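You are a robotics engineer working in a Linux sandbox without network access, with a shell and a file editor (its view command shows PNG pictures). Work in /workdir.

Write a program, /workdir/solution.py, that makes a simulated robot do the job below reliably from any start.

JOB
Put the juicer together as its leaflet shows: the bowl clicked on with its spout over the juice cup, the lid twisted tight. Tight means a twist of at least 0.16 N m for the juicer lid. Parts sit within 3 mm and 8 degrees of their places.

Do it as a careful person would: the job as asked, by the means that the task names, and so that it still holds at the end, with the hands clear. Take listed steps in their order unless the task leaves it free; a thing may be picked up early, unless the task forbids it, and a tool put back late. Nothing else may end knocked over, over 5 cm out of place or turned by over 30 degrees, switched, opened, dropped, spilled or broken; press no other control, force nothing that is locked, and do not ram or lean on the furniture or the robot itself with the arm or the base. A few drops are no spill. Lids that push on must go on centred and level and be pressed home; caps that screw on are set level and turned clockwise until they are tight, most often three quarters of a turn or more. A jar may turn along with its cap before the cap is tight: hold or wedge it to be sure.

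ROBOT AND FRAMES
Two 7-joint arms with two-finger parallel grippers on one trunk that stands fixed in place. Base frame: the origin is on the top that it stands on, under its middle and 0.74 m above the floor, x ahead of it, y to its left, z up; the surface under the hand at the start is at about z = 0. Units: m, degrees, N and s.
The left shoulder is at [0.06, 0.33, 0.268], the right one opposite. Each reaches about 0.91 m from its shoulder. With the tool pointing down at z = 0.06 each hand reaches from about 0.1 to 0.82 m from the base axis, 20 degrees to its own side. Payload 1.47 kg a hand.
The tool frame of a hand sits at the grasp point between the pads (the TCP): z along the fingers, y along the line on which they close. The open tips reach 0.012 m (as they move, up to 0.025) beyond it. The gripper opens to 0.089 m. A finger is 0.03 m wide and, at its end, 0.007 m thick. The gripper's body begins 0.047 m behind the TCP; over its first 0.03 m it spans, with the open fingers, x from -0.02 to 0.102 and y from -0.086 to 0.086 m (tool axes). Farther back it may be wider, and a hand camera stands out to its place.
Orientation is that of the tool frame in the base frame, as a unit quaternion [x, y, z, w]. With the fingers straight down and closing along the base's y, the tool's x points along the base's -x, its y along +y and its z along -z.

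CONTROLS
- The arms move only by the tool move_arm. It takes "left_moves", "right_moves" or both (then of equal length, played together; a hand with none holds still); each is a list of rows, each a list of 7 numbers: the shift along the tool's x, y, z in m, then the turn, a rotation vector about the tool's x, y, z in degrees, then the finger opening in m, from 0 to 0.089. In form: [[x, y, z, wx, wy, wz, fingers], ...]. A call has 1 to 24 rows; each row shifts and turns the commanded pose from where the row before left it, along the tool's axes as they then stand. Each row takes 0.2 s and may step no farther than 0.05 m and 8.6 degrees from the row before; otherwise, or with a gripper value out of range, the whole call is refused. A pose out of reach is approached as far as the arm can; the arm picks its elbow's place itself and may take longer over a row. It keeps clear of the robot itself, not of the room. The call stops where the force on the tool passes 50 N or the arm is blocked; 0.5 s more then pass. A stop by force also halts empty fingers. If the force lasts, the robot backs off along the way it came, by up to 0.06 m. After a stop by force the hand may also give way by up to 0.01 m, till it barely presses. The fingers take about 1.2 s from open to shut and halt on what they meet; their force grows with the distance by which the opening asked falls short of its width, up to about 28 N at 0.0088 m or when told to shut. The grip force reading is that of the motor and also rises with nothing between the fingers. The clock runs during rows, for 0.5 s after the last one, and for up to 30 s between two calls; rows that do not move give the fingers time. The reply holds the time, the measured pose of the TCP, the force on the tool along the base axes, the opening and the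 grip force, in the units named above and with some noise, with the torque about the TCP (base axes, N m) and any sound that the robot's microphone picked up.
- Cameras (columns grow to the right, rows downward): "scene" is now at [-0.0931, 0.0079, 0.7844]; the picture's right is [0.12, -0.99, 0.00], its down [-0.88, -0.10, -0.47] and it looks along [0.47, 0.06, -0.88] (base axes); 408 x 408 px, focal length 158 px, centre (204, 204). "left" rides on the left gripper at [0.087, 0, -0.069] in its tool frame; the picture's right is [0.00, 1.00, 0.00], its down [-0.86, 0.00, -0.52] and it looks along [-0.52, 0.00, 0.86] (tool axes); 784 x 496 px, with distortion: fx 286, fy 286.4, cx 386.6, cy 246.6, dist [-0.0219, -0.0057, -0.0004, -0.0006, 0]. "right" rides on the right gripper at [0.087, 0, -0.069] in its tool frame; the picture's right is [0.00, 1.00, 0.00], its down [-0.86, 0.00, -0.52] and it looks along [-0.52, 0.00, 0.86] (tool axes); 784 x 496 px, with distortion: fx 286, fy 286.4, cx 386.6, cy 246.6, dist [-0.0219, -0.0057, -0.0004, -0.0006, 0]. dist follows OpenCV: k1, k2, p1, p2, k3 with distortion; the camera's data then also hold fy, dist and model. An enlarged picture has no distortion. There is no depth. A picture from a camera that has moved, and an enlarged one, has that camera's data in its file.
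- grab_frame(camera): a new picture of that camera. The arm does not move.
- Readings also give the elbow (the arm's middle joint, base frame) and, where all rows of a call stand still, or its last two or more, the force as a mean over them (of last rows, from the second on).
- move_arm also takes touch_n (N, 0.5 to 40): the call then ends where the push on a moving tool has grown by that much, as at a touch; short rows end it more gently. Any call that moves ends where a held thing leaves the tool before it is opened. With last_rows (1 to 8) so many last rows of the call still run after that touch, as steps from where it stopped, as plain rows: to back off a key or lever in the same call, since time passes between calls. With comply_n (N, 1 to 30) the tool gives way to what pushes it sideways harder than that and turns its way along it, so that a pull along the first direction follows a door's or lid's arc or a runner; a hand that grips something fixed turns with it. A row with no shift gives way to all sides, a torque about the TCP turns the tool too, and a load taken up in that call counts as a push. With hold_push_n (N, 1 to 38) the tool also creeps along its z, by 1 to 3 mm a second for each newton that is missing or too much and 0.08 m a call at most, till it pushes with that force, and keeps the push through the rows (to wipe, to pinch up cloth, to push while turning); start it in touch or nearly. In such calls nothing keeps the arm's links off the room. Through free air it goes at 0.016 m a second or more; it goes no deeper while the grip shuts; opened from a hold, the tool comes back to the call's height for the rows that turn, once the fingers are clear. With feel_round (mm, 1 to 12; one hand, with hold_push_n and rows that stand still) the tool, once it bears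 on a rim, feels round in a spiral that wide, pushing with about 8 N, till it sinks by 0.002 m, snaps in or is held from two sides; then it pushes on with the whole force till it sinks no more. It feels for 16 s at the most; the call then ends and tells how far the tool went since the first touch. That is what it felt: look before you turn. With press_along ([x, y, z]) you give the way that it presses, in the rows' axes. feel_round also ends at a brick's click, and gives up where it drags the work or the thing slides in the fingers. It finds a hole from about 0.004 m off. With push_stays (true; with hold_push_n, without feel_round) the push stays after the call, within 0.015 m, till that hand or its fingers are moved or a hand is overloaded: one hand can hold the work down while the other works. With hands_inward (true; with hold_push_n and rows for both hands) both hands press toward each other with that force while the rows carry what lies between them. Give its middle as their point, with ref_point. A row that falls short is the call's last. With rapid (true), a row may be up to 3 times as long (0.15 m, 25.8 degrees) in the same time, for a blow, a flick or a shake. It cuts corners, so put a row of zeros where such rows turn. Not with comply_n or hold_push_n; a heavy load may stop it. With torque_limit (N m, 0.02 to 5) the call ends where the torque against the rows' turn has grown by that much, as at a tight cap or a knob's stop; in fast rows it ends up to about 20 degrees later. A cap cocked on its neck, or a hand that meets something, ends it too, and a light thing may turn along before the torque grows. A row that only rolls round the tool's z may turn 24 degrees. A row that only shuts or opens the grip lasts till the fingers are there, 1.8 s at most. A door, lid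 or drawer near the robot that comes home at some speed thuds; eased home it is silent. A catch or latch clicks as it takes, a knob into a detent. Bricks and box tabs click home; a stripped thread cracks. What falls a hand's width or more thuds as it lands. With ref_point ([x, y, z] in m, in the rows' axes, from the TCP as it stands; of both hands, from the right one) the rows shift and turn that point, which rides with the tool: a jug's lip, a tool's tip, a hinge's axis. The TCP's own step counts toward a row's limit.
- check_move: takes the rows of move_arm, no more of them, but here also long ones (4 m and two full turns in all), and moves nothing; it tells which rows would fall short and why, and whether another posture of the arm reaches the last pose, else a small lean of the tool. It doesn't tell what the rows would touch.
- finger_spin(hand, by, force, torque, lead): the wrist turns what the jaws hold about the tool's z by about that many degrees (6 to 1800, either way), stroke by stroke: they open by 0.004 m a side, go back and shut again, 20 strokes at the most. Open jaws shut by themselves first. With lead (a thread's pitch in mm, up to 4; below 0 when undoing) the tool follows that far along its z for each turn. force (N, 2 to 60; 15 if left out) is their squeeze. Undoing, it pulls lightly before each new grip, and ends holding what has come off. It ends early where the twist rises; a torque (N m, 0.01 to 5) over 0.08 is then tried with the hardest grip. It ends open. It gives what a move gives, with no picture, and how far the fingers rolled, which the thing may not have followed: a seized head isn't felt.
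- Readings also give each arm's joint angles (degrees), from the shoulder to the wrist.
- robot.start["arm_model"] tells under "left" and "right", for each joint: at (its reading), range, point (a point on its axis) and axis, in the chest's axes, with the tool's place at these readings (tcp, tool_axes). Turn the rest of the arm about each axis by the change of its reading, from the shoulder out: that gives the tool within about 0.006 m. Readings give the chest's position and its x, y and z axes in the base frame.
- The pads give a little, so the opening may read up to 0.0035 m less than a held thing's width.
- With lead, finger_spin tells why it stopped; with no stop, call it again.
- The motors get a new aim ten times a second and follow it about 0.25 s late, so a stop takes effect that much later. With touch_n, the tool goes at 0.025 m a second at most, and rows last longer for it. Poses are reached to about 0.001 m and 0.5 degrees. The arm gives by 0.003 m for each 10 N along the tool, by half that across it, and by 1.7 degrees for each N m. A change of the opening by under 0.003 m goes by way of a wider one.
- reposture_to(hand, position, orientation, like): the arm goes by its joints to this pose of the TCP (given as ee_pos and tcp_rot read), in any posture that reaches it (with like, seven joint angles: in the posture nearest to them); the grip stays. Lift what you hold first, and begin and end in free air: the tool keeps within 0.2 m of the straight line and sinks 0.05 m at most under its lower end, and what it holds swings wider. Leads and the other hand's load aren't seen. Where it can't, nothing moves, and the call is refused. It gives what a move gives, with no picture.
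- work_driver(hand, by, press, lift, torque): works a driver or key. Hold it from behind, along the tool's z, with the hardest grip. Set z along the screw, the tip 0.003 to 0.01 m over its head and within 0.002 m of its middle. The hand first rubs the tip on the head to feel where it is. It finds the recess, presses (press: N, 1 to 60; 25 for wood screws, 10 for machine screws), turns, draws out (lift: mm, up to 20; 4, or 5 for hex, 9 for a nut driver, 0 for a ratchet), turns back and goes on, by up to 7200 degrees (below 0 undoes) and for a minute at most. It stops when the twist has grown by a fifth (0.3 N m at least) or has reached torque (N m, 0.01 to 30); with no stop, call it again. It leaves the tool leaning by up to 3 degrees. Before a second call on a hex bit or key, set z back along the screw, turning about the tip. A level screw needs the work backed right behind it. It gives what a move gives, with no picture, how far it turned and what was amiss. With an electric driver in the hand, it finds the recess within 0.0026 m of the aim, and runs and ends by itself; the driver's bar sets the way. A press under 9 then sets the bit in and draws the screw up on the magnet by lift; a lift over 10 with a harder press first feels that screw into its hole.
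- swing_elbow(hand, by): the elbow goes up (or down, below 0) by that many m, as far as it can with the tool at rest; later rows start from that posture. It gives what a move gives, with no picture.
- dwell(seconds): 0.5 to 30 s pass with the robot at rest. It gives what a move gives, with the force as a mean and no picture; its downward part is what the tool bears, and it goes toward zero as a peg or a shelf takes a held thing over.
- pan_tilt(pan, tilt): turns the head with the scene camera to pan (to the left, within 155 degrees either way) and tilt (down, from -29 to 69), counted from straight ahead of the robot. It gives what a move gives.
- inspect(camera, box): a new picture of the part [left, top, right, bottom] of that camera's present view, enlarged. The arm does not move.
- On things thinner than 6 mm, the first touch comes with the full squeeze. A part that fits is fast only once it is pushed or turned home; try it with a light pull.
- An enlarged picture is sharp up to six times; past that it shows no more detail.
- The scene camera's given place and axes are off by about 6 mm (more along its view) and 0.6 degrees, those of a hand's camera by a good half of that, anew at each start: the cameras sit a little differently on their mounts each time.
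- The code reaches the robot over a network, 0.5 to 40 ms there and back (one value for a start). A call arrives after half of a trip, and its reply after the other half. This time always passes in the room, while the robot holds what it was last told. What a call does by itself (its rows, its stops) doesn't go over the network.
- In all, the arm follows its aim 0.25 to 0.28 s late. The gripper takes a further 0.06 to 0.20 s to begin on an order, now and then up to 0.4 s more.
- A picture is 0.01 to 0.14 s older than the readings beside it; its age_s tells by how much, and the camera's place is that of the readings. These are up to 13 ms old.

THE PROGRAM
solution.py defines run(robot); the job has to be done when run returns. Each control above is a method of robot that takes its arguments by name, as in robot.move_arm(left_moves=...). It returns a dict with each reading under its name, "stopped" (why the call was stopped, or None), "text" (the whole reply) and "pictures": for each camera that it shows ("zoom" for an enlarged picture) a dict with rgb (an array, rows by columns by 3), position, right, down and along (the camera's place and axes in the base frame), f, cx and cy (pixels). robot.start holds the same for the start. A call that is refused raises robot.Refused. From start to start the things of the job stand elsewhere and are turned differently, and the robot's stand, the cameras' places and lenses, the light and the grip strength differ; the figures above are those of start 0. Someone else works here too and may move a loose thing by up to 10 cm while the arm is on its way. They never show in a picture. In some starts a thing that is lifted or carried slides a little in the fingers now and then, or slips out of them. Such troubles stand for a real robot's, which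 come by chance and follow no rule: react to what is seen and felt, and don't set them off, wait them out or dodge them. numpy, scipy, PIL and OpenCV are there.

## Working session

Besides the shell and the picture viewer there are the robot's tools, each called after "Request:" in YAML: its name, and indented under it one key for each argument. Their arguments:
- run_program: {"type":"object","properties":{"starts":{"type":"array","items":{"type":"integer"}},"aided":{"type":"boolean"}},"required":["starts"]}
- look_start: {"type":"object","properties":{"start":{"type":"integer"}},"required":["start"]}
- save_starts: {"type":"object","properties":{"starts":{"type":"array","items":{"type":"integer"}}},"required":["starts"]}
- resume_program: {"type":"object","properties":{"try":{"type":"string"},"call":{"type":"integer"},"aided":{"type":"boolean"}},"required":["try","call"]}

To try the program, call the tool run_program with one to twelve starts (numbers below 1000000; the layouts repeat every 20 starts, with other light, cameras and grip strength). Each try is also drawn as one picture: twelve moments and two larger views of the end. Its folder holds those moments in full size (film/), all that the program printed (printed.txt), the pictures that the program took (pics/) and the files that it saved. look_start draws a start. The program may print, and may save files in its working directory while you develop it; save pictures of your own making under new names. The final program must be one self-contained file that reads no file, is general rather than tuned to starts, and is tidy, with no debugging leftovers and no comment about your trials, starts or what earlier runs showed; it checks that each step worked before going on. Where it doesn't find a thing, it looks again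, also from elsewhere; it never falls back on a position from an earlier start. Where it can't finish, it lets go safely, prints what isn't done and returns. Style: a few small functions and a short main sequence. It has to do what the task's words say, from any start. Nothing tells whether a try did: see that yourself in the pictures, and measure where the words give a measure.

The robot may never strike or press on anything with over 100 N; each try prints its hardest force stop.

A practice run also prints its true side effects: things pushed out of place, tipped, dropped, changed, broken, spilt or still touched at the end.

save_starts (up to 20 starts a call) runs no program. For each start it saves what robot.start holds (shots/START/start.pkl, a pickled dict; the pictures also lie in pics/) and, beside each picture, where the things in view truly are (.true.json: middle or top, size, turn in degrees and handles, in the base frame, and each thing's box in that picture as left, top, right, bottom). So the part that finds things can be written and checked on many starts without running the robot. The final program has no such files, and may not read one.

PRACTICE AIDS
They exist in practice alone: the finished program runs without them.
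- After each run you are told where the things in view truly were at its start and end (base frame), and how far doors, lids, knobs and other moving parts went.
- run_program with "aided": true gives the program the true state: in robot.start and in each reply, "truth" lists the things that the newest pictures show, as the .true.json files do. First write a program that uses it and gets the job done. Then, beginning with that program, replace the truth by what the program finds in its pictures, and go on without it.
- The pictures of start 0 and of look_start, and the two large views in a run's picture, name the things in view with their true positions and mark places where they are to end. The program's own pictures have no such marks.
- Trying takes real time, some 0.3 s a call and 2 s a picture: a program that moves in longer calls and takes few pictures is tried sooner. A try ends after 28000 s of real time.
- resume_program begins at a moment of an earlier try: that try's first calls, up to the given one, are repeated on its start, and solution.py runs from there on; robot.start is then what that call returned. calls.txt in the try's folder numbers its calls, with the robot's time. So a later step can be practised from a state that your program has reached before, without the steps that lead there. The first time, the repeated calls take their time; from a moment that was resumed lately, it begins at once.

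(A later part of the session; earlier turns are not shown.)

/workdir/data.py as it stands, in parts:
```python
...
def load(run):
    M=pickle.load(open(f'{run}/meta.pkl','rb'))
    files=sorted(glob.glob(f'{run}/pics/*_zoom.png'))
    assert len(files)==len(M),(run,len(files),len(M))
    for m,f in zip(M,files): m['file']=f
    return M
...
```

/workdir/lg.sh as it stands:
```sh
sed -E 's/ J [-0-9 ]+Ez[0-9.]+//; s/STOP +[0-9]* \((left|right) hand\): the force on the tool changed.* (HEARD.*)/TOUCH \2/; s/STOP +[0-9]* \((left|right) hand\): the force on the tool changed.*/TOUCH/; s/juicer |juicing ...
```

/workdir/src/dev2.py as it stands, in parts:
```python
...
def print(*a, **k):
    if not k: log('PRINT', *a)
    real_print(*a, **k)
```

```bash
cd /workdir && W=170 bash lg.sh runs/033_start50 | awk '/PLAN bowl/{f=1} f' | grep -vE "FIND|EXAM" | head -32; python - <<'E'
import pickle
M=pickle.load(open('/workdir/runs/033_start50/meta.pkl','rb'))
print([(m['n'],m['stack'].split('>')[-3]) for m in M if m['n']>70 and m['n']<112 and m['stack'].count('>')>1])
E
```

```text
PLAN bowl right 0 (441.7 -170.1 1.1 y-87 t0.0) lean 0
75 150s r pick>travel (396.9 -198.4 155.6 y-57 t0.3) F [0.7, 0.0, 0.6] Tz 0.02 w30.9  
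  SIGHT bowl (445.1 -168.6 3.4 y-87 t0.0) d(1.2 1.1 -0.6) dy0.9 Tt0 [0.43, 0.9, 0.9, 0.9, 0.9, 0.9, 0.9]
77 152s r pick (401.5 -196.3 157.6 y-57 t0.2) F [-0.4, 0.4, -0.1] Tz -0.01 w30.9  
78 154s r pick (402.2 -195.8 122.1 y-57 t0.3) F [0.0, 0.0, 1.3] Tz 0.02 w30.9  
79 156s r pick (401.6 -195.6 88.6 y-57 t0.3) F [-0.2, 0.6, 0.1] Tz -0.04 w30.9  
80 158s r pick>fingers (401.7 -195.6 88.6 y-57 t0.4) F [-0.8, 0.1, -0.4] Tz -0.02 w4.5  
81 159s r  (402.6 -195.6 110.2 y-57 t0.4) F [-0.4, 0.7, 0.1] Tz 0.0 w7.9  
82 164s r lower>size_up>travel (178.2 -15.1 245.7 y-178 t0.0) F [0.2, 0.2, -0.9] Tz -0.02 w4.8  
  JUICER True d(0.3 0.7 0.0) dy-0.1 Tt0 [0.7, 0.86, 0.76]
84 166s r lower>travel (220.3 87.3 245.6 y-178 t0.1) F [0.2, 0.4, -0.7] Tz 0.0 w4.8  
  LOAD bowl (212.2 47.6 131.9 y152 t8.8) d(-5.1 4.0 7.9) dy0.2 !! Tt8 [0.43, 0.42, 0.69] slid 32.5
86 168s r lower (219.3 89.8 248.0 y-178 t8.8) F [0.4, 0.1, -1.0] Tz 0.02 w3.7  
  LOAD bowl (209.4 50.3 133.6 y144 t9.1) d(-3.7 6.2 10.6) dy-0.1 !! Tt9 [0.35, 0.44, 0.85] slid 19.4
88 170s r lower (217.7 93.1 243.7 y-170 t17.6) F [0.2, 1.3, -0.7] Tz 0.03 w3.1  
89 171s r lower (216.6 92.2 240.0 y-170 t17.9) F [-0.1, 0.2, -0.5] Tz 0.01 w3.1 TOUCH
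90 172s r lower (216.9 92.2 243.1 y-170 t17.5) F [0.5, -0.4, -1.2] Tz -0.01 w3.1  
91 173s r lower (216.9 92.6 241.4 y-170 t17.6) F [-0.2, 0.4, -1.0] Tz 0.01 w2.5 TOUCH
92 174s r lower (216.8 92.8 242.5 y-170 t17.8) F [-0.4, 1.1, -0.9] Tz -0.03 w2.5  
93 175s r lower (216.7 92.9 240.6 y-170 t17.9) F [0.3, -0.7, -0.9] Tz 0.0 w2.5 TOUCH
94 176s r lower (217.9 92.8 242.1 y-170 t17.6) F [-0.8, -0.3, -2.8] Tz 0.03 w2.5  
95 178s r lower (218.1 92.6 239.2 y-170 t17.6) F [0.1, 0.3, -0.4] Tz 0.01 w2.3 TOUCH
96 178s r lower (216.0 91.9 242.9 y-170 t17.6) F [-0.7, 0.5, -1.1] Tz 0.0 w2.7  
97 180s r lower>size_up>travel (189.3 -13.7 268.7 y-170 t17.9) F [0.2, 0.6, -2.1] Tz 0.01 w2.6  
  JUICER True d(0.2 0.6 0.0) dy-0.1 Tt0 [0.86, 0.84, 0.74]
99 183s r lower>travel (216.3 92.4 268.7 y-170 t17.8) F [0.2, 0.3, -2.3] Tz -0.04 w1.3  
PRINT the bowl has left the fingers; trying again
100 184s r let_go>fingers (216.1 92.6 268.8 y-170 t17.8) F [0.0, 0.1, 0.4] Tz 0.01 w11.0  
101 186s r let_go>fingers (216.2 92.6 268.7 y-170 t17.8) F [-0.9, -0.2, 0.2] Tz 0.01 w22.2  
102 187s r let_go (205.1 106.7 325.9 y-170 t17.8) F [0.0, 0.0, 0.9] Tz 0.02 w22.2  
103 190s r survey>overview>park>travel (430.4 -298.8 419.0 y-180 t7.9) F [0.4, 0.5, 0.5] Tz 0.0 w22.2  
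124 223s l survey>overview>park>travel (298.1 279.6 419.7 y-180 t8.3) F [-0.4, 0.7, -0.2] Tz -0.02 w68.8  
[(76, 'sight'), (83, 'size_up'), (85, 'see_load'), (87, 'see_load'), (98, 'size_up'), (105, 'survey'), (106, 'survey'), (107, 'examine'), (108, 'examine'), (109, 'examine'), (110, 'examine'), (111, 'examine')]
```

View /workdir/runs/033_start50/film.png

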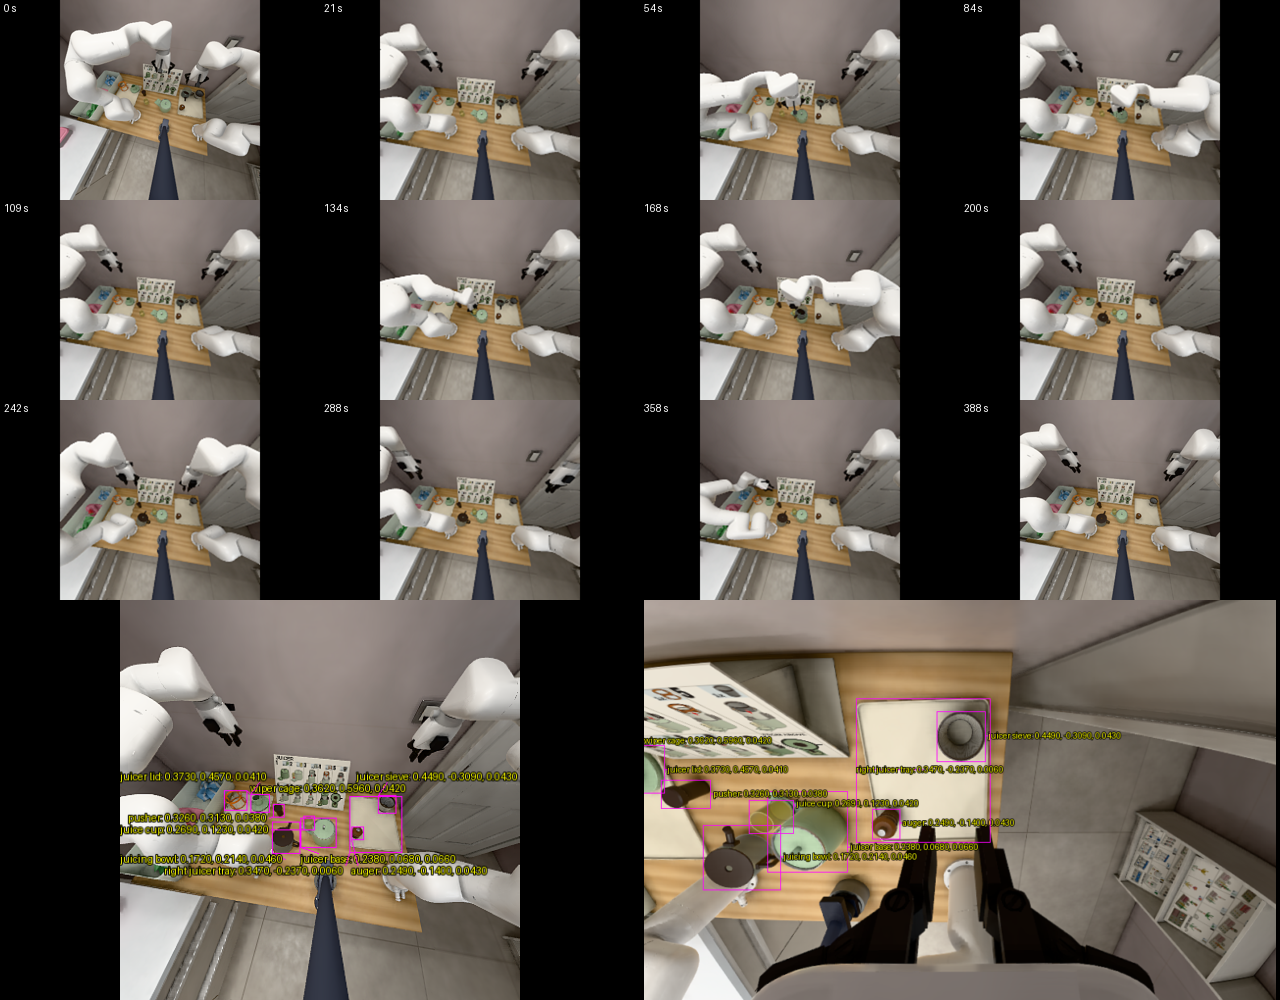

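```bash
cd /workdir && for s in 53 54; do W=170 bash lg.sh runs/033_start$s | grep -E "CAL|SIGHT base"; W=170 bash lg.sh runs/033_start$s | awk '/PLAN bowl/{f=1} f' | grep -vE "FIND|EXAM" | head -24; done
```

```text
  SIGHT base (219.5 -8.2 -1.6 y128 t0.0) d(1.2 3.3 -1.6) dy0.3 !! Tt0 [0.51, 0.9, 0.9, 0.87]
  SIGHT base (216.3 -8.2 -1.8 y128 t0.0) d(-1.9 3.3 -1.8) dy0.1 !! Tt0 [0.54, 0.88, 0.85, 0.9]
  SIGHT base (215.8 -12.0 -1.4 y128 t0.0) d(-2.5 -0.5 -1.4) dy0.1 Tt0 [0.55, 0.94, 0.94, 0.93]
  SIGHT base (217.8 -14.2 -1.8 y128 t0.0) d(-0.5 -2.7 -1.8) dy0.0 !! Tt0 [0.43, 0.93, 0.66, 0.92]
  CAL left [-2.32 -1.78 -2.66 -0.2  -0.01  0.02] d(0.1 0.5 0.0) dy0.1 Tt0
  SIGHT base (220.9 -10.8 1.5 y128 t0.0) d(2.7 0.7 1.5) dy0.0 !! Tt0 [0.49, 0.91, 0.91, 0.9]
  SIGHT base (219.5 -8.9 1.6 y128 t0.0) d(1.3 2.6 1.6) dy-0.1 !! Tt0 [0.6, 0.91, 0.82, 0.92]
  SIGHT base (217.3 -9.6 2.5 y128 t0.0) d(-0.9 1.8 2.5) dy-0.0 !! Tt0 [0.91, 0.91, 0.9, 0.92]
  SIGHT base (217.4 -12.7 1.8 y128 t0.0) d(-0.8 -1.2 1.8) dy0.1 Tt0 [0.57, 0.88, 0.82, 0.86]
  CAL right [ 2.8   0.24  2.22 -0.01 -0.27  0.09] d(0.9 0.2 0.0) dy-0.1 Tt0
PLAN bowl right 0 (441.9 -252.0 2.2 y-20 t0.0) lean 0
77 151s r pick>travel (396.9 -278.0 156.4 y119 t0.3) F [-1.2, 1.4, -0.2] Tz 0.01 w30.6  
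  SIGHT bowl (440.9 -253.6 3.5 y-19 t0.0) d(0.3 0.9 -0.5) dy0.8 Tt0 [0.8, 0.8, 0.79, 0.8, 0.79, 0.79, 0.76]
79 152s r pick (397.3 -279.1 157.8 y121 t0.3) F [0.6, -0.1, -0.3] Tz -0.01 w30.6  
80 154s r pick (397.8 -280.3 123.3 y121 t0.3) F [0.0, 0.1, 0.5] Tz -0.01 w30.6  
81 156s r pick (397.7 -280.3 87.4 y121 t0.2) F [0.3, 0.1, 0.7] Tz -0.01 w30.6  
82 158s r pick>fingers (397.7 -280.4 87.4 y121 t0.1) F [-0.1, -1.0, -0.2] Tz -0.05 w4.9  
83 159s r  (397.5 -281.6 107.5 y121 t0.3) F [0.2, -0.6, -0.8] Tz 0.01 w4.9  
84 159s r lower>size_up>travel (397.1 -281.6 112.5 y121 t0.3) F [0.4, 0.1, -0.9] Tz 0.01 w4.9  
85 165s r lower>size_up>travel (378.5 -94.8 213.0 y-115 t0.3) F [-0.8, 0.3, -2.0] Tz 0.03 w4.9  
86 166s r lower>size_up>travel (367.4 -60.4 245.8 y-92 t0.0) F [0.5, -0.1, -1.3] Tz 0.03 w4.9  
  JUICER True d(1.1 0.8 0.0) dy-0.1 Tt0 [0.83, 0.75, 0.7]
88 169s r lower>travel (269.8 -13.5 245.1 y-92 t0.3) F [0.3, -0.5, -2.8] Tz -0.02 w4.9  
  LOAD bowl (217.9 -13.8 158.1 y124 t0.8) d(-2.9 -3.0 -2.9) dy-1.9 !! Tt1 [0.52, 0.7, 0.73] slid 3.3
90 171s r lower (269.1 -7.9 226.6 y-88 t0.9) F [-1.3, -0.9, -2.3] Tz 0.0 w4.9  
  LOAD bowl (218.3 -11.2 138.5 y128 t0.1) d(-2.6 -2.9 -1.5) dy-2.2 !! Tt1 [0.75, 0.71, 0.69] slid 0.7
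92 172s r lower (269.9 -7.5 224.2 y-88 t0.9) F [0.2, 0.0, -1.4] Tz 0.0 w4.9  
93 175s r lower (270.6 -6.9 215.5 y-88 t0.9) F [-0.1, 0.6, -1.9] Tz 0.02 w4.9 TOUCH
94 176s r lower (270.4 -7.5 223.4 y-88 t1.1) F [-0.9, -0.4, -1.5] Tz 0.03 w4.9  
95 178s r lower (270.7 -7.4 215.9 y-88 t1.0) F [-0.3, -0.4, -2.6] Tz 0.0 w4.9 TOUCH
96 178s r lower (270.7 -7.8 222.6 y-88 t1.1) F [0.0, -0.8, -1.4] Tz 0.01 w4.9  
97 181s r lower (268.9 -8.0 214.2 y-88 t0.9) F [-0.2, 0.1, -0.5] Tz -0.02 w4.9 TOUCH
98 182s r lower (269.5 -8.2 213.7 y-88 t0.8) F [-1.2, -0.7, -1.0] Tz 0.0 w4.9 TOUCH
99 182s r lower>size_up>travel (269.0 -7.2 220.1 y-88 t1.1) F [0.0, 0.0, -2.4] Tz 0.02 w4.9  
  SIGHT base (210.8 27.3 -2.0 y5 t0.0) d(2.0 2.9 -2.0) dy0.3 !! Tt0 [0.38, 0.9, 0.9, 0.89]
  SIGHT base (206.5 28.1 -2.7 y5 t0.0) d(-2.3 3.8 -2.7) dy0.4 !! Tt0 [0.38, 0.92, 0.91, 0.9]
  SIGHT base (204.6 23.8 -2.1 y5 t0.0) d(-4.2 -0.6 -2.1) dy0.4 !! Tt0 [0.41, 0.91, 0.91, 0.89]
  SIGHT base (207.2 20.5 -2.2 y5 t0.0) d(-1.6 -3.8 -2.2) dy0.2 !! Tt0 [0.56, 0.91, 0.86, 0.9]
  CAL left [-2.57 -1.56 -3.5  -0.    0.04  0.05] d(-0.4 -0.1 0.0) dy0.3 Tt0
  SIGHT base (204.0 23.6 -7.0 y5 t0.0) d(-4.8 -0.8 -7.0) dy0.4 !! Tt0 [0.47, 0.81, 0.92, 0.92]
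  SIGHT base (207.0 20.1 -7.1 y8 t0.0) d(-1.8 -4.3 -7.1) dy2.9 !! Tt0 [0.63, 0.74, 0.87, 0.88]
  SIGHT base (212.0 20.5 -7.2 y5 t0.0) d(3.2 -3.8 -7.2) dy0.3 !! Tt0 [0.62, 0.9, 0.8, 0.88]
  SIGHT base (214.5 25.8 -7.1 y6 t0.0) d(5.6 1.4 -7.1) dy0.7 !! Tt0 [0.5, 0.93, 0.86, 0.92]
  CAL right [-2.12 -0.2  -8.98 -0.11 -0.13  0.2 ] d(0.3 -0.5 0.0) dy0.1 Tt0
PLAN bowl right 0 (267.8 -264.1 1.0 y95 t0.0) lean 0
73 134s r pick>travel (212.0 -90.7 151.6 y-105 t9.9) F [-0.2, 0.4, 1.5] Tz 0.0 w30.6  
74 135s r pick>travel (316.9 -250.3 154.1 y-74 t0.3) F [1.8, 0.3, 0.0] Tz -0.04 w30.6  
75 136s r pick>travel>lift_elbow (316.3 -250.3 153.2 y-74 t0.0) F [0.2, 0.2, -0.7] Tz 0.01 w30.6  
  SIGHT bowl (271.3 -261.0 4.2 y95 t0.0) d(0.1 -0.5 0.2) dy0.5 Tt0 [0.5, 0.89, 0.9, 0.89, 0.88, 0.89, 0.81]
77 138s r pick (320.4 -247.3 157.7 y-74 t0.0) F [0.2, -0.1, -0.1] Tz 0.0 w30.6  
78 140s r pick (319.5 -247.7 125.0 y-74 t0.0) F [-0.1, 0.0, -0.3] Tz 0.01 w30.6  
79 142s r pick (319.6 -248.7 89.1 y-74 t0.0) F [0.9, -0.5, -0.2] Tz 0.01 w30.6  
80 143s r pick>fingers (319.5 -248.8 89.0 y-74 t0.0) F [0.0, -0.8, 0.6] Tz 0.05 w4.6  
81 144s r  (319.6 -249.0 109.1 y-74 t0.1) F [0.2, -0.3, -1.3] Tz 0.02 w4.6  
82 149s r lower>size_up>travel (152.9 60.8 244.0 y-165 t0.1) F [0.2, -0.5, -0.9] Tz -0.01 w4.6  
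  JUICER True d(0.7 -0.8 0.0) dy0.1 Tt0 [0.84, 0.88, 0.88]
84 152s r lower>travel (223.8 -25.4 246.0 y-165 t0.1) F [0.0, -0.2, -1.3] Tz 0.02 w4.6  
  LOAD bowl (208.3 24.2 158.2 y4 t1.4) d(-2.9 2.8 -2.8) dy-1.6 !! Tt0 [0.52, 0.68, 0.69] slid 4.0
86 154s r lower (224.6 -23.9 228.3 y-164 t1.2) F [-0.4, 0.0, -1.2] Tz 0.0 w4.6  
  LOAD bowl (210.4 24.7 139.8 y5 t0.4) d(-2.4 2.7 -1.2) dy-2.0 !! Tt1 [0.72, 0.72, 0.68] slid 0.1
88 155s r lower (223.3 -24.3 225.0 y-164 t1.5) F [0.6, 0.1, -1.4] Tz 0.01 w4.6  
89 157s r lower (225.0 -24.5 217.4 y-164 t1.4) F [0.3, 0.2, -0.7] Tz -0.02 w4.6 TOUCH
90 158s r lower (222.8 -24.5 223.7 y-164 t1.9) F [0.1, 0.7, -2.3] Tz 0.03 w4.6  
91 160s r lower (222.3 -24.3 215.4 y-164 t1.4) F [-0.2, 0.5, -1.2] Tz 0.01 w4.6 TOUCH
92 161s r lower (222.8 -24.8 214.6 y-164 t1.3) F [-2.4, 1.1, 0.1] Tz 0.05 w4.6 TOUCH
93 162s r lower>size_up>travel (222.7 -25.5 220.9 y-164 t1.5) F [-0.1, -1.1, -0.9] Tz 0.0 w4.6  
94 164s r lower>size_up>travel (152.8 59.5 248.2 y-164 t1.8) F [-0.8, -0.5, -2.2] Tz 0.02 w4.6  
  JUICER True d(0.8 -0.7 0.0) dy0.1 Tt0 [0.83, 0.84, 0.84]
```

```bash
cd /workdir && ls && wc -l src/*.py && cat src/a_geom.py src/b_parts.py
```

```text
body.py
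build_aided.sh
cal.pkl
core.py
data.py
dev.sh
dump.py
ed.py
ev.sh
fake.py
lg.sh
lib.sh
lib0.py
mont.py
ov.py
pics
pp.sh
rect.py
runs
rz.py
sets.pkl
shots
sift.pkl
sift.py
sm.sh
solution.py
src
src_v1
src_v2
src_v3
src_v4
start0
t1.py
t10.py
t11.py
t12.py
t13.py
t14.py
t15.py
t16.py
t17.py
t18.py
t19.py
t2.py
t20.py
t21.py
t22.py
t23.py
t24.py
t25.py
t26.py
t27.py
t28.py
t3.py
t4.py
t5.py
t6.py
t7.py
t8.py
t9.py
v
vis.py
x1.py
  109 src/a_geom.py
   53 src/aided.py
  159 src/b_parts.py
  192 src/c_vision.py
  200 src/d_find.py
   57 src/dev.py
   49 src/dev2.py
  261 src/e_arm.py
  522 src/f_job.py
   20 src/z_main.py
 1622 total
"""Puts the juicer together in the leaflet's order, guided by the hand cameras and by touch.

Lengths are in m and angles in radians. A pose is a 4 x 4 matrix in the robot's base frame.
A part's frame lies in the middle of its foot, with z up its axis.
"""
from contextlib import suppress
from dataclasses import dataclass, replace
from functools import cached_property
from itertools import product

import cv2
import numpy as np
from scipy.ndimage import maximum_filter1d
from scipy.spatial.transform import Rotation, Slerp

DEG = np.pi / 180


class Mishap(Exception):
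    """Something went wrong that another attempt can make good."""


class Trouble(Exception):
    """The job cannot be finished."""


# ---------------------------------------------------------------- poses

def pose_of(x=0.0, y=0.0, z=0.0, turn=(0.0, 0.0, 0.0)):
    """A pose, or many where arrays are given."""
    turn = Rotation.from_rotvec(np.array(turn, float)).as_matrix()
    pose = np.zeros(np.broadcast(x, y, z, turn[..., 0, 0]).shape + (4, 4))
    pose[..., :3, :3] = turn
    pose[..., 0, 3], pose[..., 1, 3], pose[..., 2, 3], pose[..., 3, 3] = x, y, z, 1
    return pose


def spin(angle):
    return pose_of(turn=np.multiply.outer(angle, [0, 0, 1]))


def lean(angle):
    return pose_of(turn=np.multiply.outer(angle, [0, 1, 0]))


def raised(pose, by):
    return pose_of(z=by) @ pose


def backed(pose, by):
    """A tool pose drawn back along the fingers."""
    return pose @ pose_of(z=-by)


def apply(pose, points):
    return points @ pose[..., :3, :3].swapaxes(-1, -2) + pose[..., None, :3, 3]


def turn_of(pose):
    return Rotation.from_matrix(pose[:3, :3]).as_rotvec()


def yaw_of(pose):
    return np.arctan2(pose[..., 1, 0] - pose[..., 0, 1], pose[..., 0, 0] + pose[..., 1, 1])


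def upright(pose):
    """The same place and heading, standing straight on the table."""
    return pose_of(*pose[:2, 3]) @ spin(yaw_of(pose))


def facing(pose, heading):
    return pose @ spin(heading - yaw_of(pose))


def tilt_of(pose):
    return np.arccos(np.clip(pose[..., 2, 2], -1, 1))


def gap(one, other):
    return np.linalg.norm(one[..., :3, 3] - other[..., :3, 3], axis=-1)


def unit(vectors):
    return vectors / (np.linalg.norm(vectors, axis=-1, keepdims=True) + 1e-12)


def ramp(values, low, high):
    return np.clip((values - low) / (high - low), 0, 1)


def wrap(angle):
    return (angle + np.pi) % (2 * np.pi) - np.pi


def grid(*axes):
    return np.stack(np.meshgrid(*axes), -1).reshape(-1, len(axes))


def span(reach, step):
    return np.arange(-reach, reach + 1e-9, step)


inv = np.linalg.inv
DOWN = lean(np.pi)
TURNS = spin(np.arange(0, 360, 10) * DEG)
RANDOM = np.random.default_rng(0)


# ---------------------------------------------------------------- the things

@dataclass
class Shape:
    """What a thing looks like, in its own frame."""
    height: float
    bulk: list          # cylinders (x, y, radius, top) to keep clear of
    tubes: list         # opaque tubes round the axis (outer radius, inner radius, bottom, top)
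    rings: list         # level circles (radius, z[, y])
    rods: list = ()     # round walls (from, to, radius, radius), seen as two straight edges
    lines: list = ()    # straight edges (from, to)
    marks: list = ()    # circles (colour, radius, z[, y[, x]]) that show the thing's colours
    lying: float = 0.0  # the tilt of its axis where it lies on its side


@dataclass
class Site:
    """A place where the fingers can close on a part."""
    z: float            # how far up the part the finger tips lie
    width: float
    leans: tuple        # angles between the fingers and the part's axis, in degrees; 0 is from its top
    wall: float = 0.0   # radius of the wall that is pinched; 0 for a grip across the middle

    @property
    def opening(self):
        return self.width + 0.025


@dataclass
class Step:
    """Where a part goes, in the frame of the juicer's base, and how it is held."""
    seat: tuple         # the place of its foot in the end
    top: float          # height of the juicer that its foot has to pass over
    gate: float         # height of its foot at the narrowest opening on its way down
    rest: float         # height that its foot has to come down to while it is held
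    sites: list         # it is put in by the first; the others serve to stand it up


BASE, LEAFLET = "juicer base", "juicer leaflet"
CUP, BOWL, CAGE, SIEVE = "juice cup", "juicing bowl", "wiper cage", "juicer sieve"
AUGER, LID, PUSHER = "auger", "juicer lid", "pusher"

SEARCH_ORDER = LEAFLET, BASE, LID, CAGE, CUP, AUGER, BOWL, SIEVE, PUSHER

CARD_FRONT, CARD_RIDGE, CARD_BACK, CARD_SIDE, CARD_HEIGHT = -0.0965, 0.049, 0.0965, 0.21, 0.263
CARD = [(CARD_FRONT, CARD_SIDE, 0), (CARD_RIDGE, CARD_SIDE, CARD_HEIGHT),
        (CARD_RIDGE, -CARD_SIDE, CARD_HEIGHT), (CARD_FRONT, -CARD_SIDE, 0)]

PLATE = [(0.0354, -0.06, 0.0082), (0.0354, -0.1354, 0.0082), (-0.0354, -0.1354, 0.0082), (-0.0354, -0.06, 0.0082)]

# The bowl's spout and handle, as rods (from, to, radius).
FITTINGS = [((0, -0.063, 0.0188), (0, -0.087, 0.0172), 0.009), ((0.082, 0, 0.03), (0.082, 0, 0.05), 0.006),
            ((0.06, 0, 0.064), (0.077, 0, 0.0585), 0.006), ((0.06, 0, 0.016), (0.077, 0, 0.0215), 0.006),
            ((0.055, 0, 0.015), (0.055, 0, 0.062), 0.007), ((0, -0.087, 0.0172), (0, -0.097, 0.0115), 0.009)]

SHAPES = {
    LEAFLET: Shape(
        CARD_HEIGHT, [], tubes=[], rings=[], lines=[(CARD[i - 1], CARD[i]) for i in range(4)],
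        marks=[("white", 0, CARD_HEIGHT * t, y, CARD_FRONT + t * (CARD_RIDGE - CARD_FRONT))
               for t in (0.1, 0.5, 0.9) for y in (-0.19, 0, 0.19)]),
    BASE: Shape(
        0.131, [(0, 0, 0.063, 0.106), (0, 0, 0.007, 0.131), (0, -0.1, 0.045, 0.013)],
        tubes=[(0.063, 0, 0, 0.016), (0.061, 0, 0, 0.06), (0.0585, 0, 0, 0.09), (0.0566, 0.052, 0, 0.1035), (0.0566, 0, 0, 0.1)],
        rings=[(0.0566, 0.1053), (0.0546, 0.1053), (0.0526, 0.1038), (0.0521, 0.1006), (0.0047, 0.131), (0.0061, 0.1298),
               (0.063, 0.0155), (0.0293, 0.0128, -0.1), (0.0317, 0.013, -0.1)],
        lines=list(zip(PLATE, PLATE[1:])),
        marks=[("green", 0.045, 0.105), ("green", 0.063, 0.03), ("green", 0.028, 0.013, -0.1), ("green", 0.015, 0.01, -0.1)]),
    CUP: Shape(
        0.066, [(0, 0, 0.027, 0.066)],
        tubes=[(0.027, 0, 0, 0.065)],
        rings=[(0.027, 0.066), (0.024, 0.066), (0.027, 0.001)],
        rods=[((0, 0, 0), (0, 0, 0.066), 0.027, 0.027)],
        marks=[("yellow", 0.027, 0.02), ("yellow", 0.027, 0.045), ("yellow", 0.02, 0.066), ("yellow", 0.02, 0)],
        lying=90 * DEG),
    BOWL: Shape(
        0.085, [(0, 0, 0.053, 0.085), (0.062, 0, 0.011, 0.075), (0.079, 0, 0.011, 0.075),
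                (0, -0.065, 0.014, 0.035), (0, -0.088, 0.012, 0.03)],
        tubes=[(0.052, 0.049, 0, 0.085), (0.052, 0.007, 0, 0.003)],
        rings=[(0.052, 0.085), (0.049, 0.085), (0.052, 0.0), (0.049, 0.004), (0.007, 0.003)],
        rods=[((0, 0, 0), (0, 0, 0.085), 0.052, 0.052), *((*ends, radius, radius) for *ends, radius in FITTINGS[:3])],
        marks=[("dark", 0.03, 0.004), ("dark", 0.003, 0.019, -0.07), ("dark", 0.003, 0.015, -0.086),
               ("dark", 0.002, 0.062, 0, 0.068), ("dark", 0.002, 0.04, 0, 0.082)],
        lying=90 * DEG),
    CAGE: Shape(
        0.076, [(0, 0, 0.048, 0.076)],
        tubes=[(0.048, 0.0445, 0.065, 0.076), (0.048, 0.0445, 0, 0.008)],
        rings=[(radius, z) for radius in (0.048, 0.0445) for z in (0.001, 0.008, 0.065, 0.076)],
        marks=[("orange", radius, z) for radius in (0.048, 0.0445) for z in (0.004, 0.07)],
        lying=90 * DEG),
    SIEVE: Shape(
        0.078, [(0, 0, 0.0435, 0.078)],
        tubes=[(0.0435, 0.04, 0.069, 0.078), (0.030, 0.026, 0, 0.008), (0.031, 0.028, 0.012, 0.025),
               (0.035, 0.0315, 0.03, 0.045), (0.039, 0.0355, 0.05, 0.064)],
        rings=[(0.0435, 0.078), (0.040, 0.078), (0.0435, 0.069), (0.0403, 0.069), (0.030, 0.0), (0.026, 0.0), (0.0268, 0.009)],
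        rods=[((0, 0, 0.006), (0, 0, 0.069), 0.029, 0.0415)],
        marks=[("dark", 0.0435, 0.073), ("dark", 0.04, 0.073), ("dark", 0.030, 0.003), ("dark", 0.026, 0.003)],
        lying=79 * DEG),
    AUGER: Shape(
        0.078, [(0, 0, 0.027, 0.065), (0, 0, 0.009, 0.078)],
        tubes=[(0.020, 0, 0, 0.064), (0.027, 0, 0.052, 0.057), (0.009, 0, 0, 0.0765)],
        rings=[(0.009, 0.0772), (0.020, 0.0645), (0.0271, 0.0572), (0.0212, 0.0)],
        rods=[((0, 0, 0.064), (0, 0, 0.078), 0.009, 0.009), ((0, 0, 0), (0, 0, 0.056), 0.0215, 0.0265)],
        marks=[("brown", 0.023, 0.061), ("brown", 0.024, 0.035), ("brown", 0.022, 0.015), ("brown", 0.015, 0)],
        lying=84 * DEG),
    LID: Shape(
        0.074, [(0, 0, 0.056, 0.016), (0, 0, 0.023, 0.074)],
        tubes=[(0.056, 0, 0, 0.0135), (0.023, 0, 0, 0.073)],
        rings=[(0.023, 0.074), (0.020, 0.0735), (0.056, 0.0145), (0.056, 0.0)],
        rods=[((0, 0, 0.016), (0, 0, 0.074), 0.023, 0.023)],
        marks=[("green", 0.05, 0.015), ("green", 0.035, 0.015), ("green", 0.023, 0.06), ("green", 0.048, 0)],
        lying=119 * DEG),
    PUSHER: Shape(
        0.076, [(0, 0, 0.0245, 0.076)],
        tubes=[(0.019, 0, 0.002, 0.06), (0.0245, 0, 0.0605, 0.073)],
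        rings=[(0.0245, 0.073), (0.0215, 0.076), (0.0245, 0.0605), (0.019, 0.002)],
        rods=[((0, 0, 0), (0, 0, 0.06), 0.019, 0.019), ((0, 0, 0.06), (0, 0, 0.073), 0.0245, 0.0245)],
        marks=[("dark", 0.018, 0.076), ("dark", 0.019, 0.04), ("dark", 0.019, 0.015), ("dark", 0.013, 0)],
        lying=85 * DEG),
}

STRAIGHT, SLANTED, FROM_FOOT = (0, 10), (30, 40, 50, 60, 75, 90), (110, 125, 135, 150)
RIM, FOOT_RIM = (35, 45, 55), (125, 135, 145)

STEPS = {
    CUP: Step((0, -0.1, 0.009), 0.013, 0.013, 0.009,
              [Site(0.044, 0.053, STRAIGHT), Site(0.035, 0.053, SLANTED + FROM_FOOT)]),
    BOWL: Step((0, 0, 0.100), 0.131, 0.131, 0.100,
               [Site(0.060, 0.0055, STRAIGHT, 0.0505), Site(0.063, 0.007, RIM, 0.0505)]),
    CAGE: Step((0, 0, 0.104), 0.185, 0.185, 0.135,
               [Site(0.062, 0.006, STRAIGHT, 0.046), Site(0.059, 0.006, RIM, 0.046), Site(0.016, 0.006, FOOT_RIM, 0.046)]),
    SIEVE: Step((0, 0, 0.104), 0.185, 0.185, 0.135,
                [Site(0.065, 0.006, STRAIGHT, 0.0415), Site(0.062, 0.006, RIM, 0.0415), Site(0.013, 0.007, FOOT_RIM, 0.028)]),
    AUGER: Step((0, 0, 0.104), 0.185, 0.131, 0.104,
                [Site(0.067, 0.0175, STRAIGHT), Site(0.05, 0.052, SLANTED), Site(0.02, 0.047, FROM_FOOT)]),
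    LID: Step((0, 0, 0.173), 0.185, 0.185, 0.177,
              [Site(0.039, 0.046, STRAIGHT), Site(0.052, 0.046, SLANTED), Site(0.010, 0.005, FOOT_RIM, 0.0545)]),
    PUSHER: Step((0, 0, 0.187), 0.247, 0.247, 0.187,
                 [Site(0.062, 0.048, STRAIGHT), Site(0.066, 0.048, SLANTED), Site(0.018, 0.038, FROM_FOOT)]),
}


def crown(name):
    """What shows of a part once it is in the juicer."""
    shape = SHAPES[name]
    if name not in (CAGE, AUGER, PUSHER):
        return shape
    return replace(shape, rods=(), rings=[ring for ring in shape.rings if ring[1] > 0.055],
                   marks=[mark for mark in shape.marks if mark[2] > 0.055])


def hull(name):
    """Points round a thing, in its own frame."""
    if name == LEAFLET:
        return np.array([*CARD, (CARD_BACK, CARD_SIDE, 0), (CARD_BACK, -CARD_SIDE, 0)])
    around = [(np.cos(angle), np.sin(angle)) for angle in np.arange(0, 360, 20) * DEG]
    points = [(radius * c, radius * s, z) for radius, _, *ends in SHAPES[name].tubes for z in ends for c, s in around]
    points += [(x + radius * c, y + radius * s, z)
               for x, y, radius, top in SHAPES[name].bulk if x or y for z in (0, top) for c, s in around[::3]]
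    return np.array(points)
```

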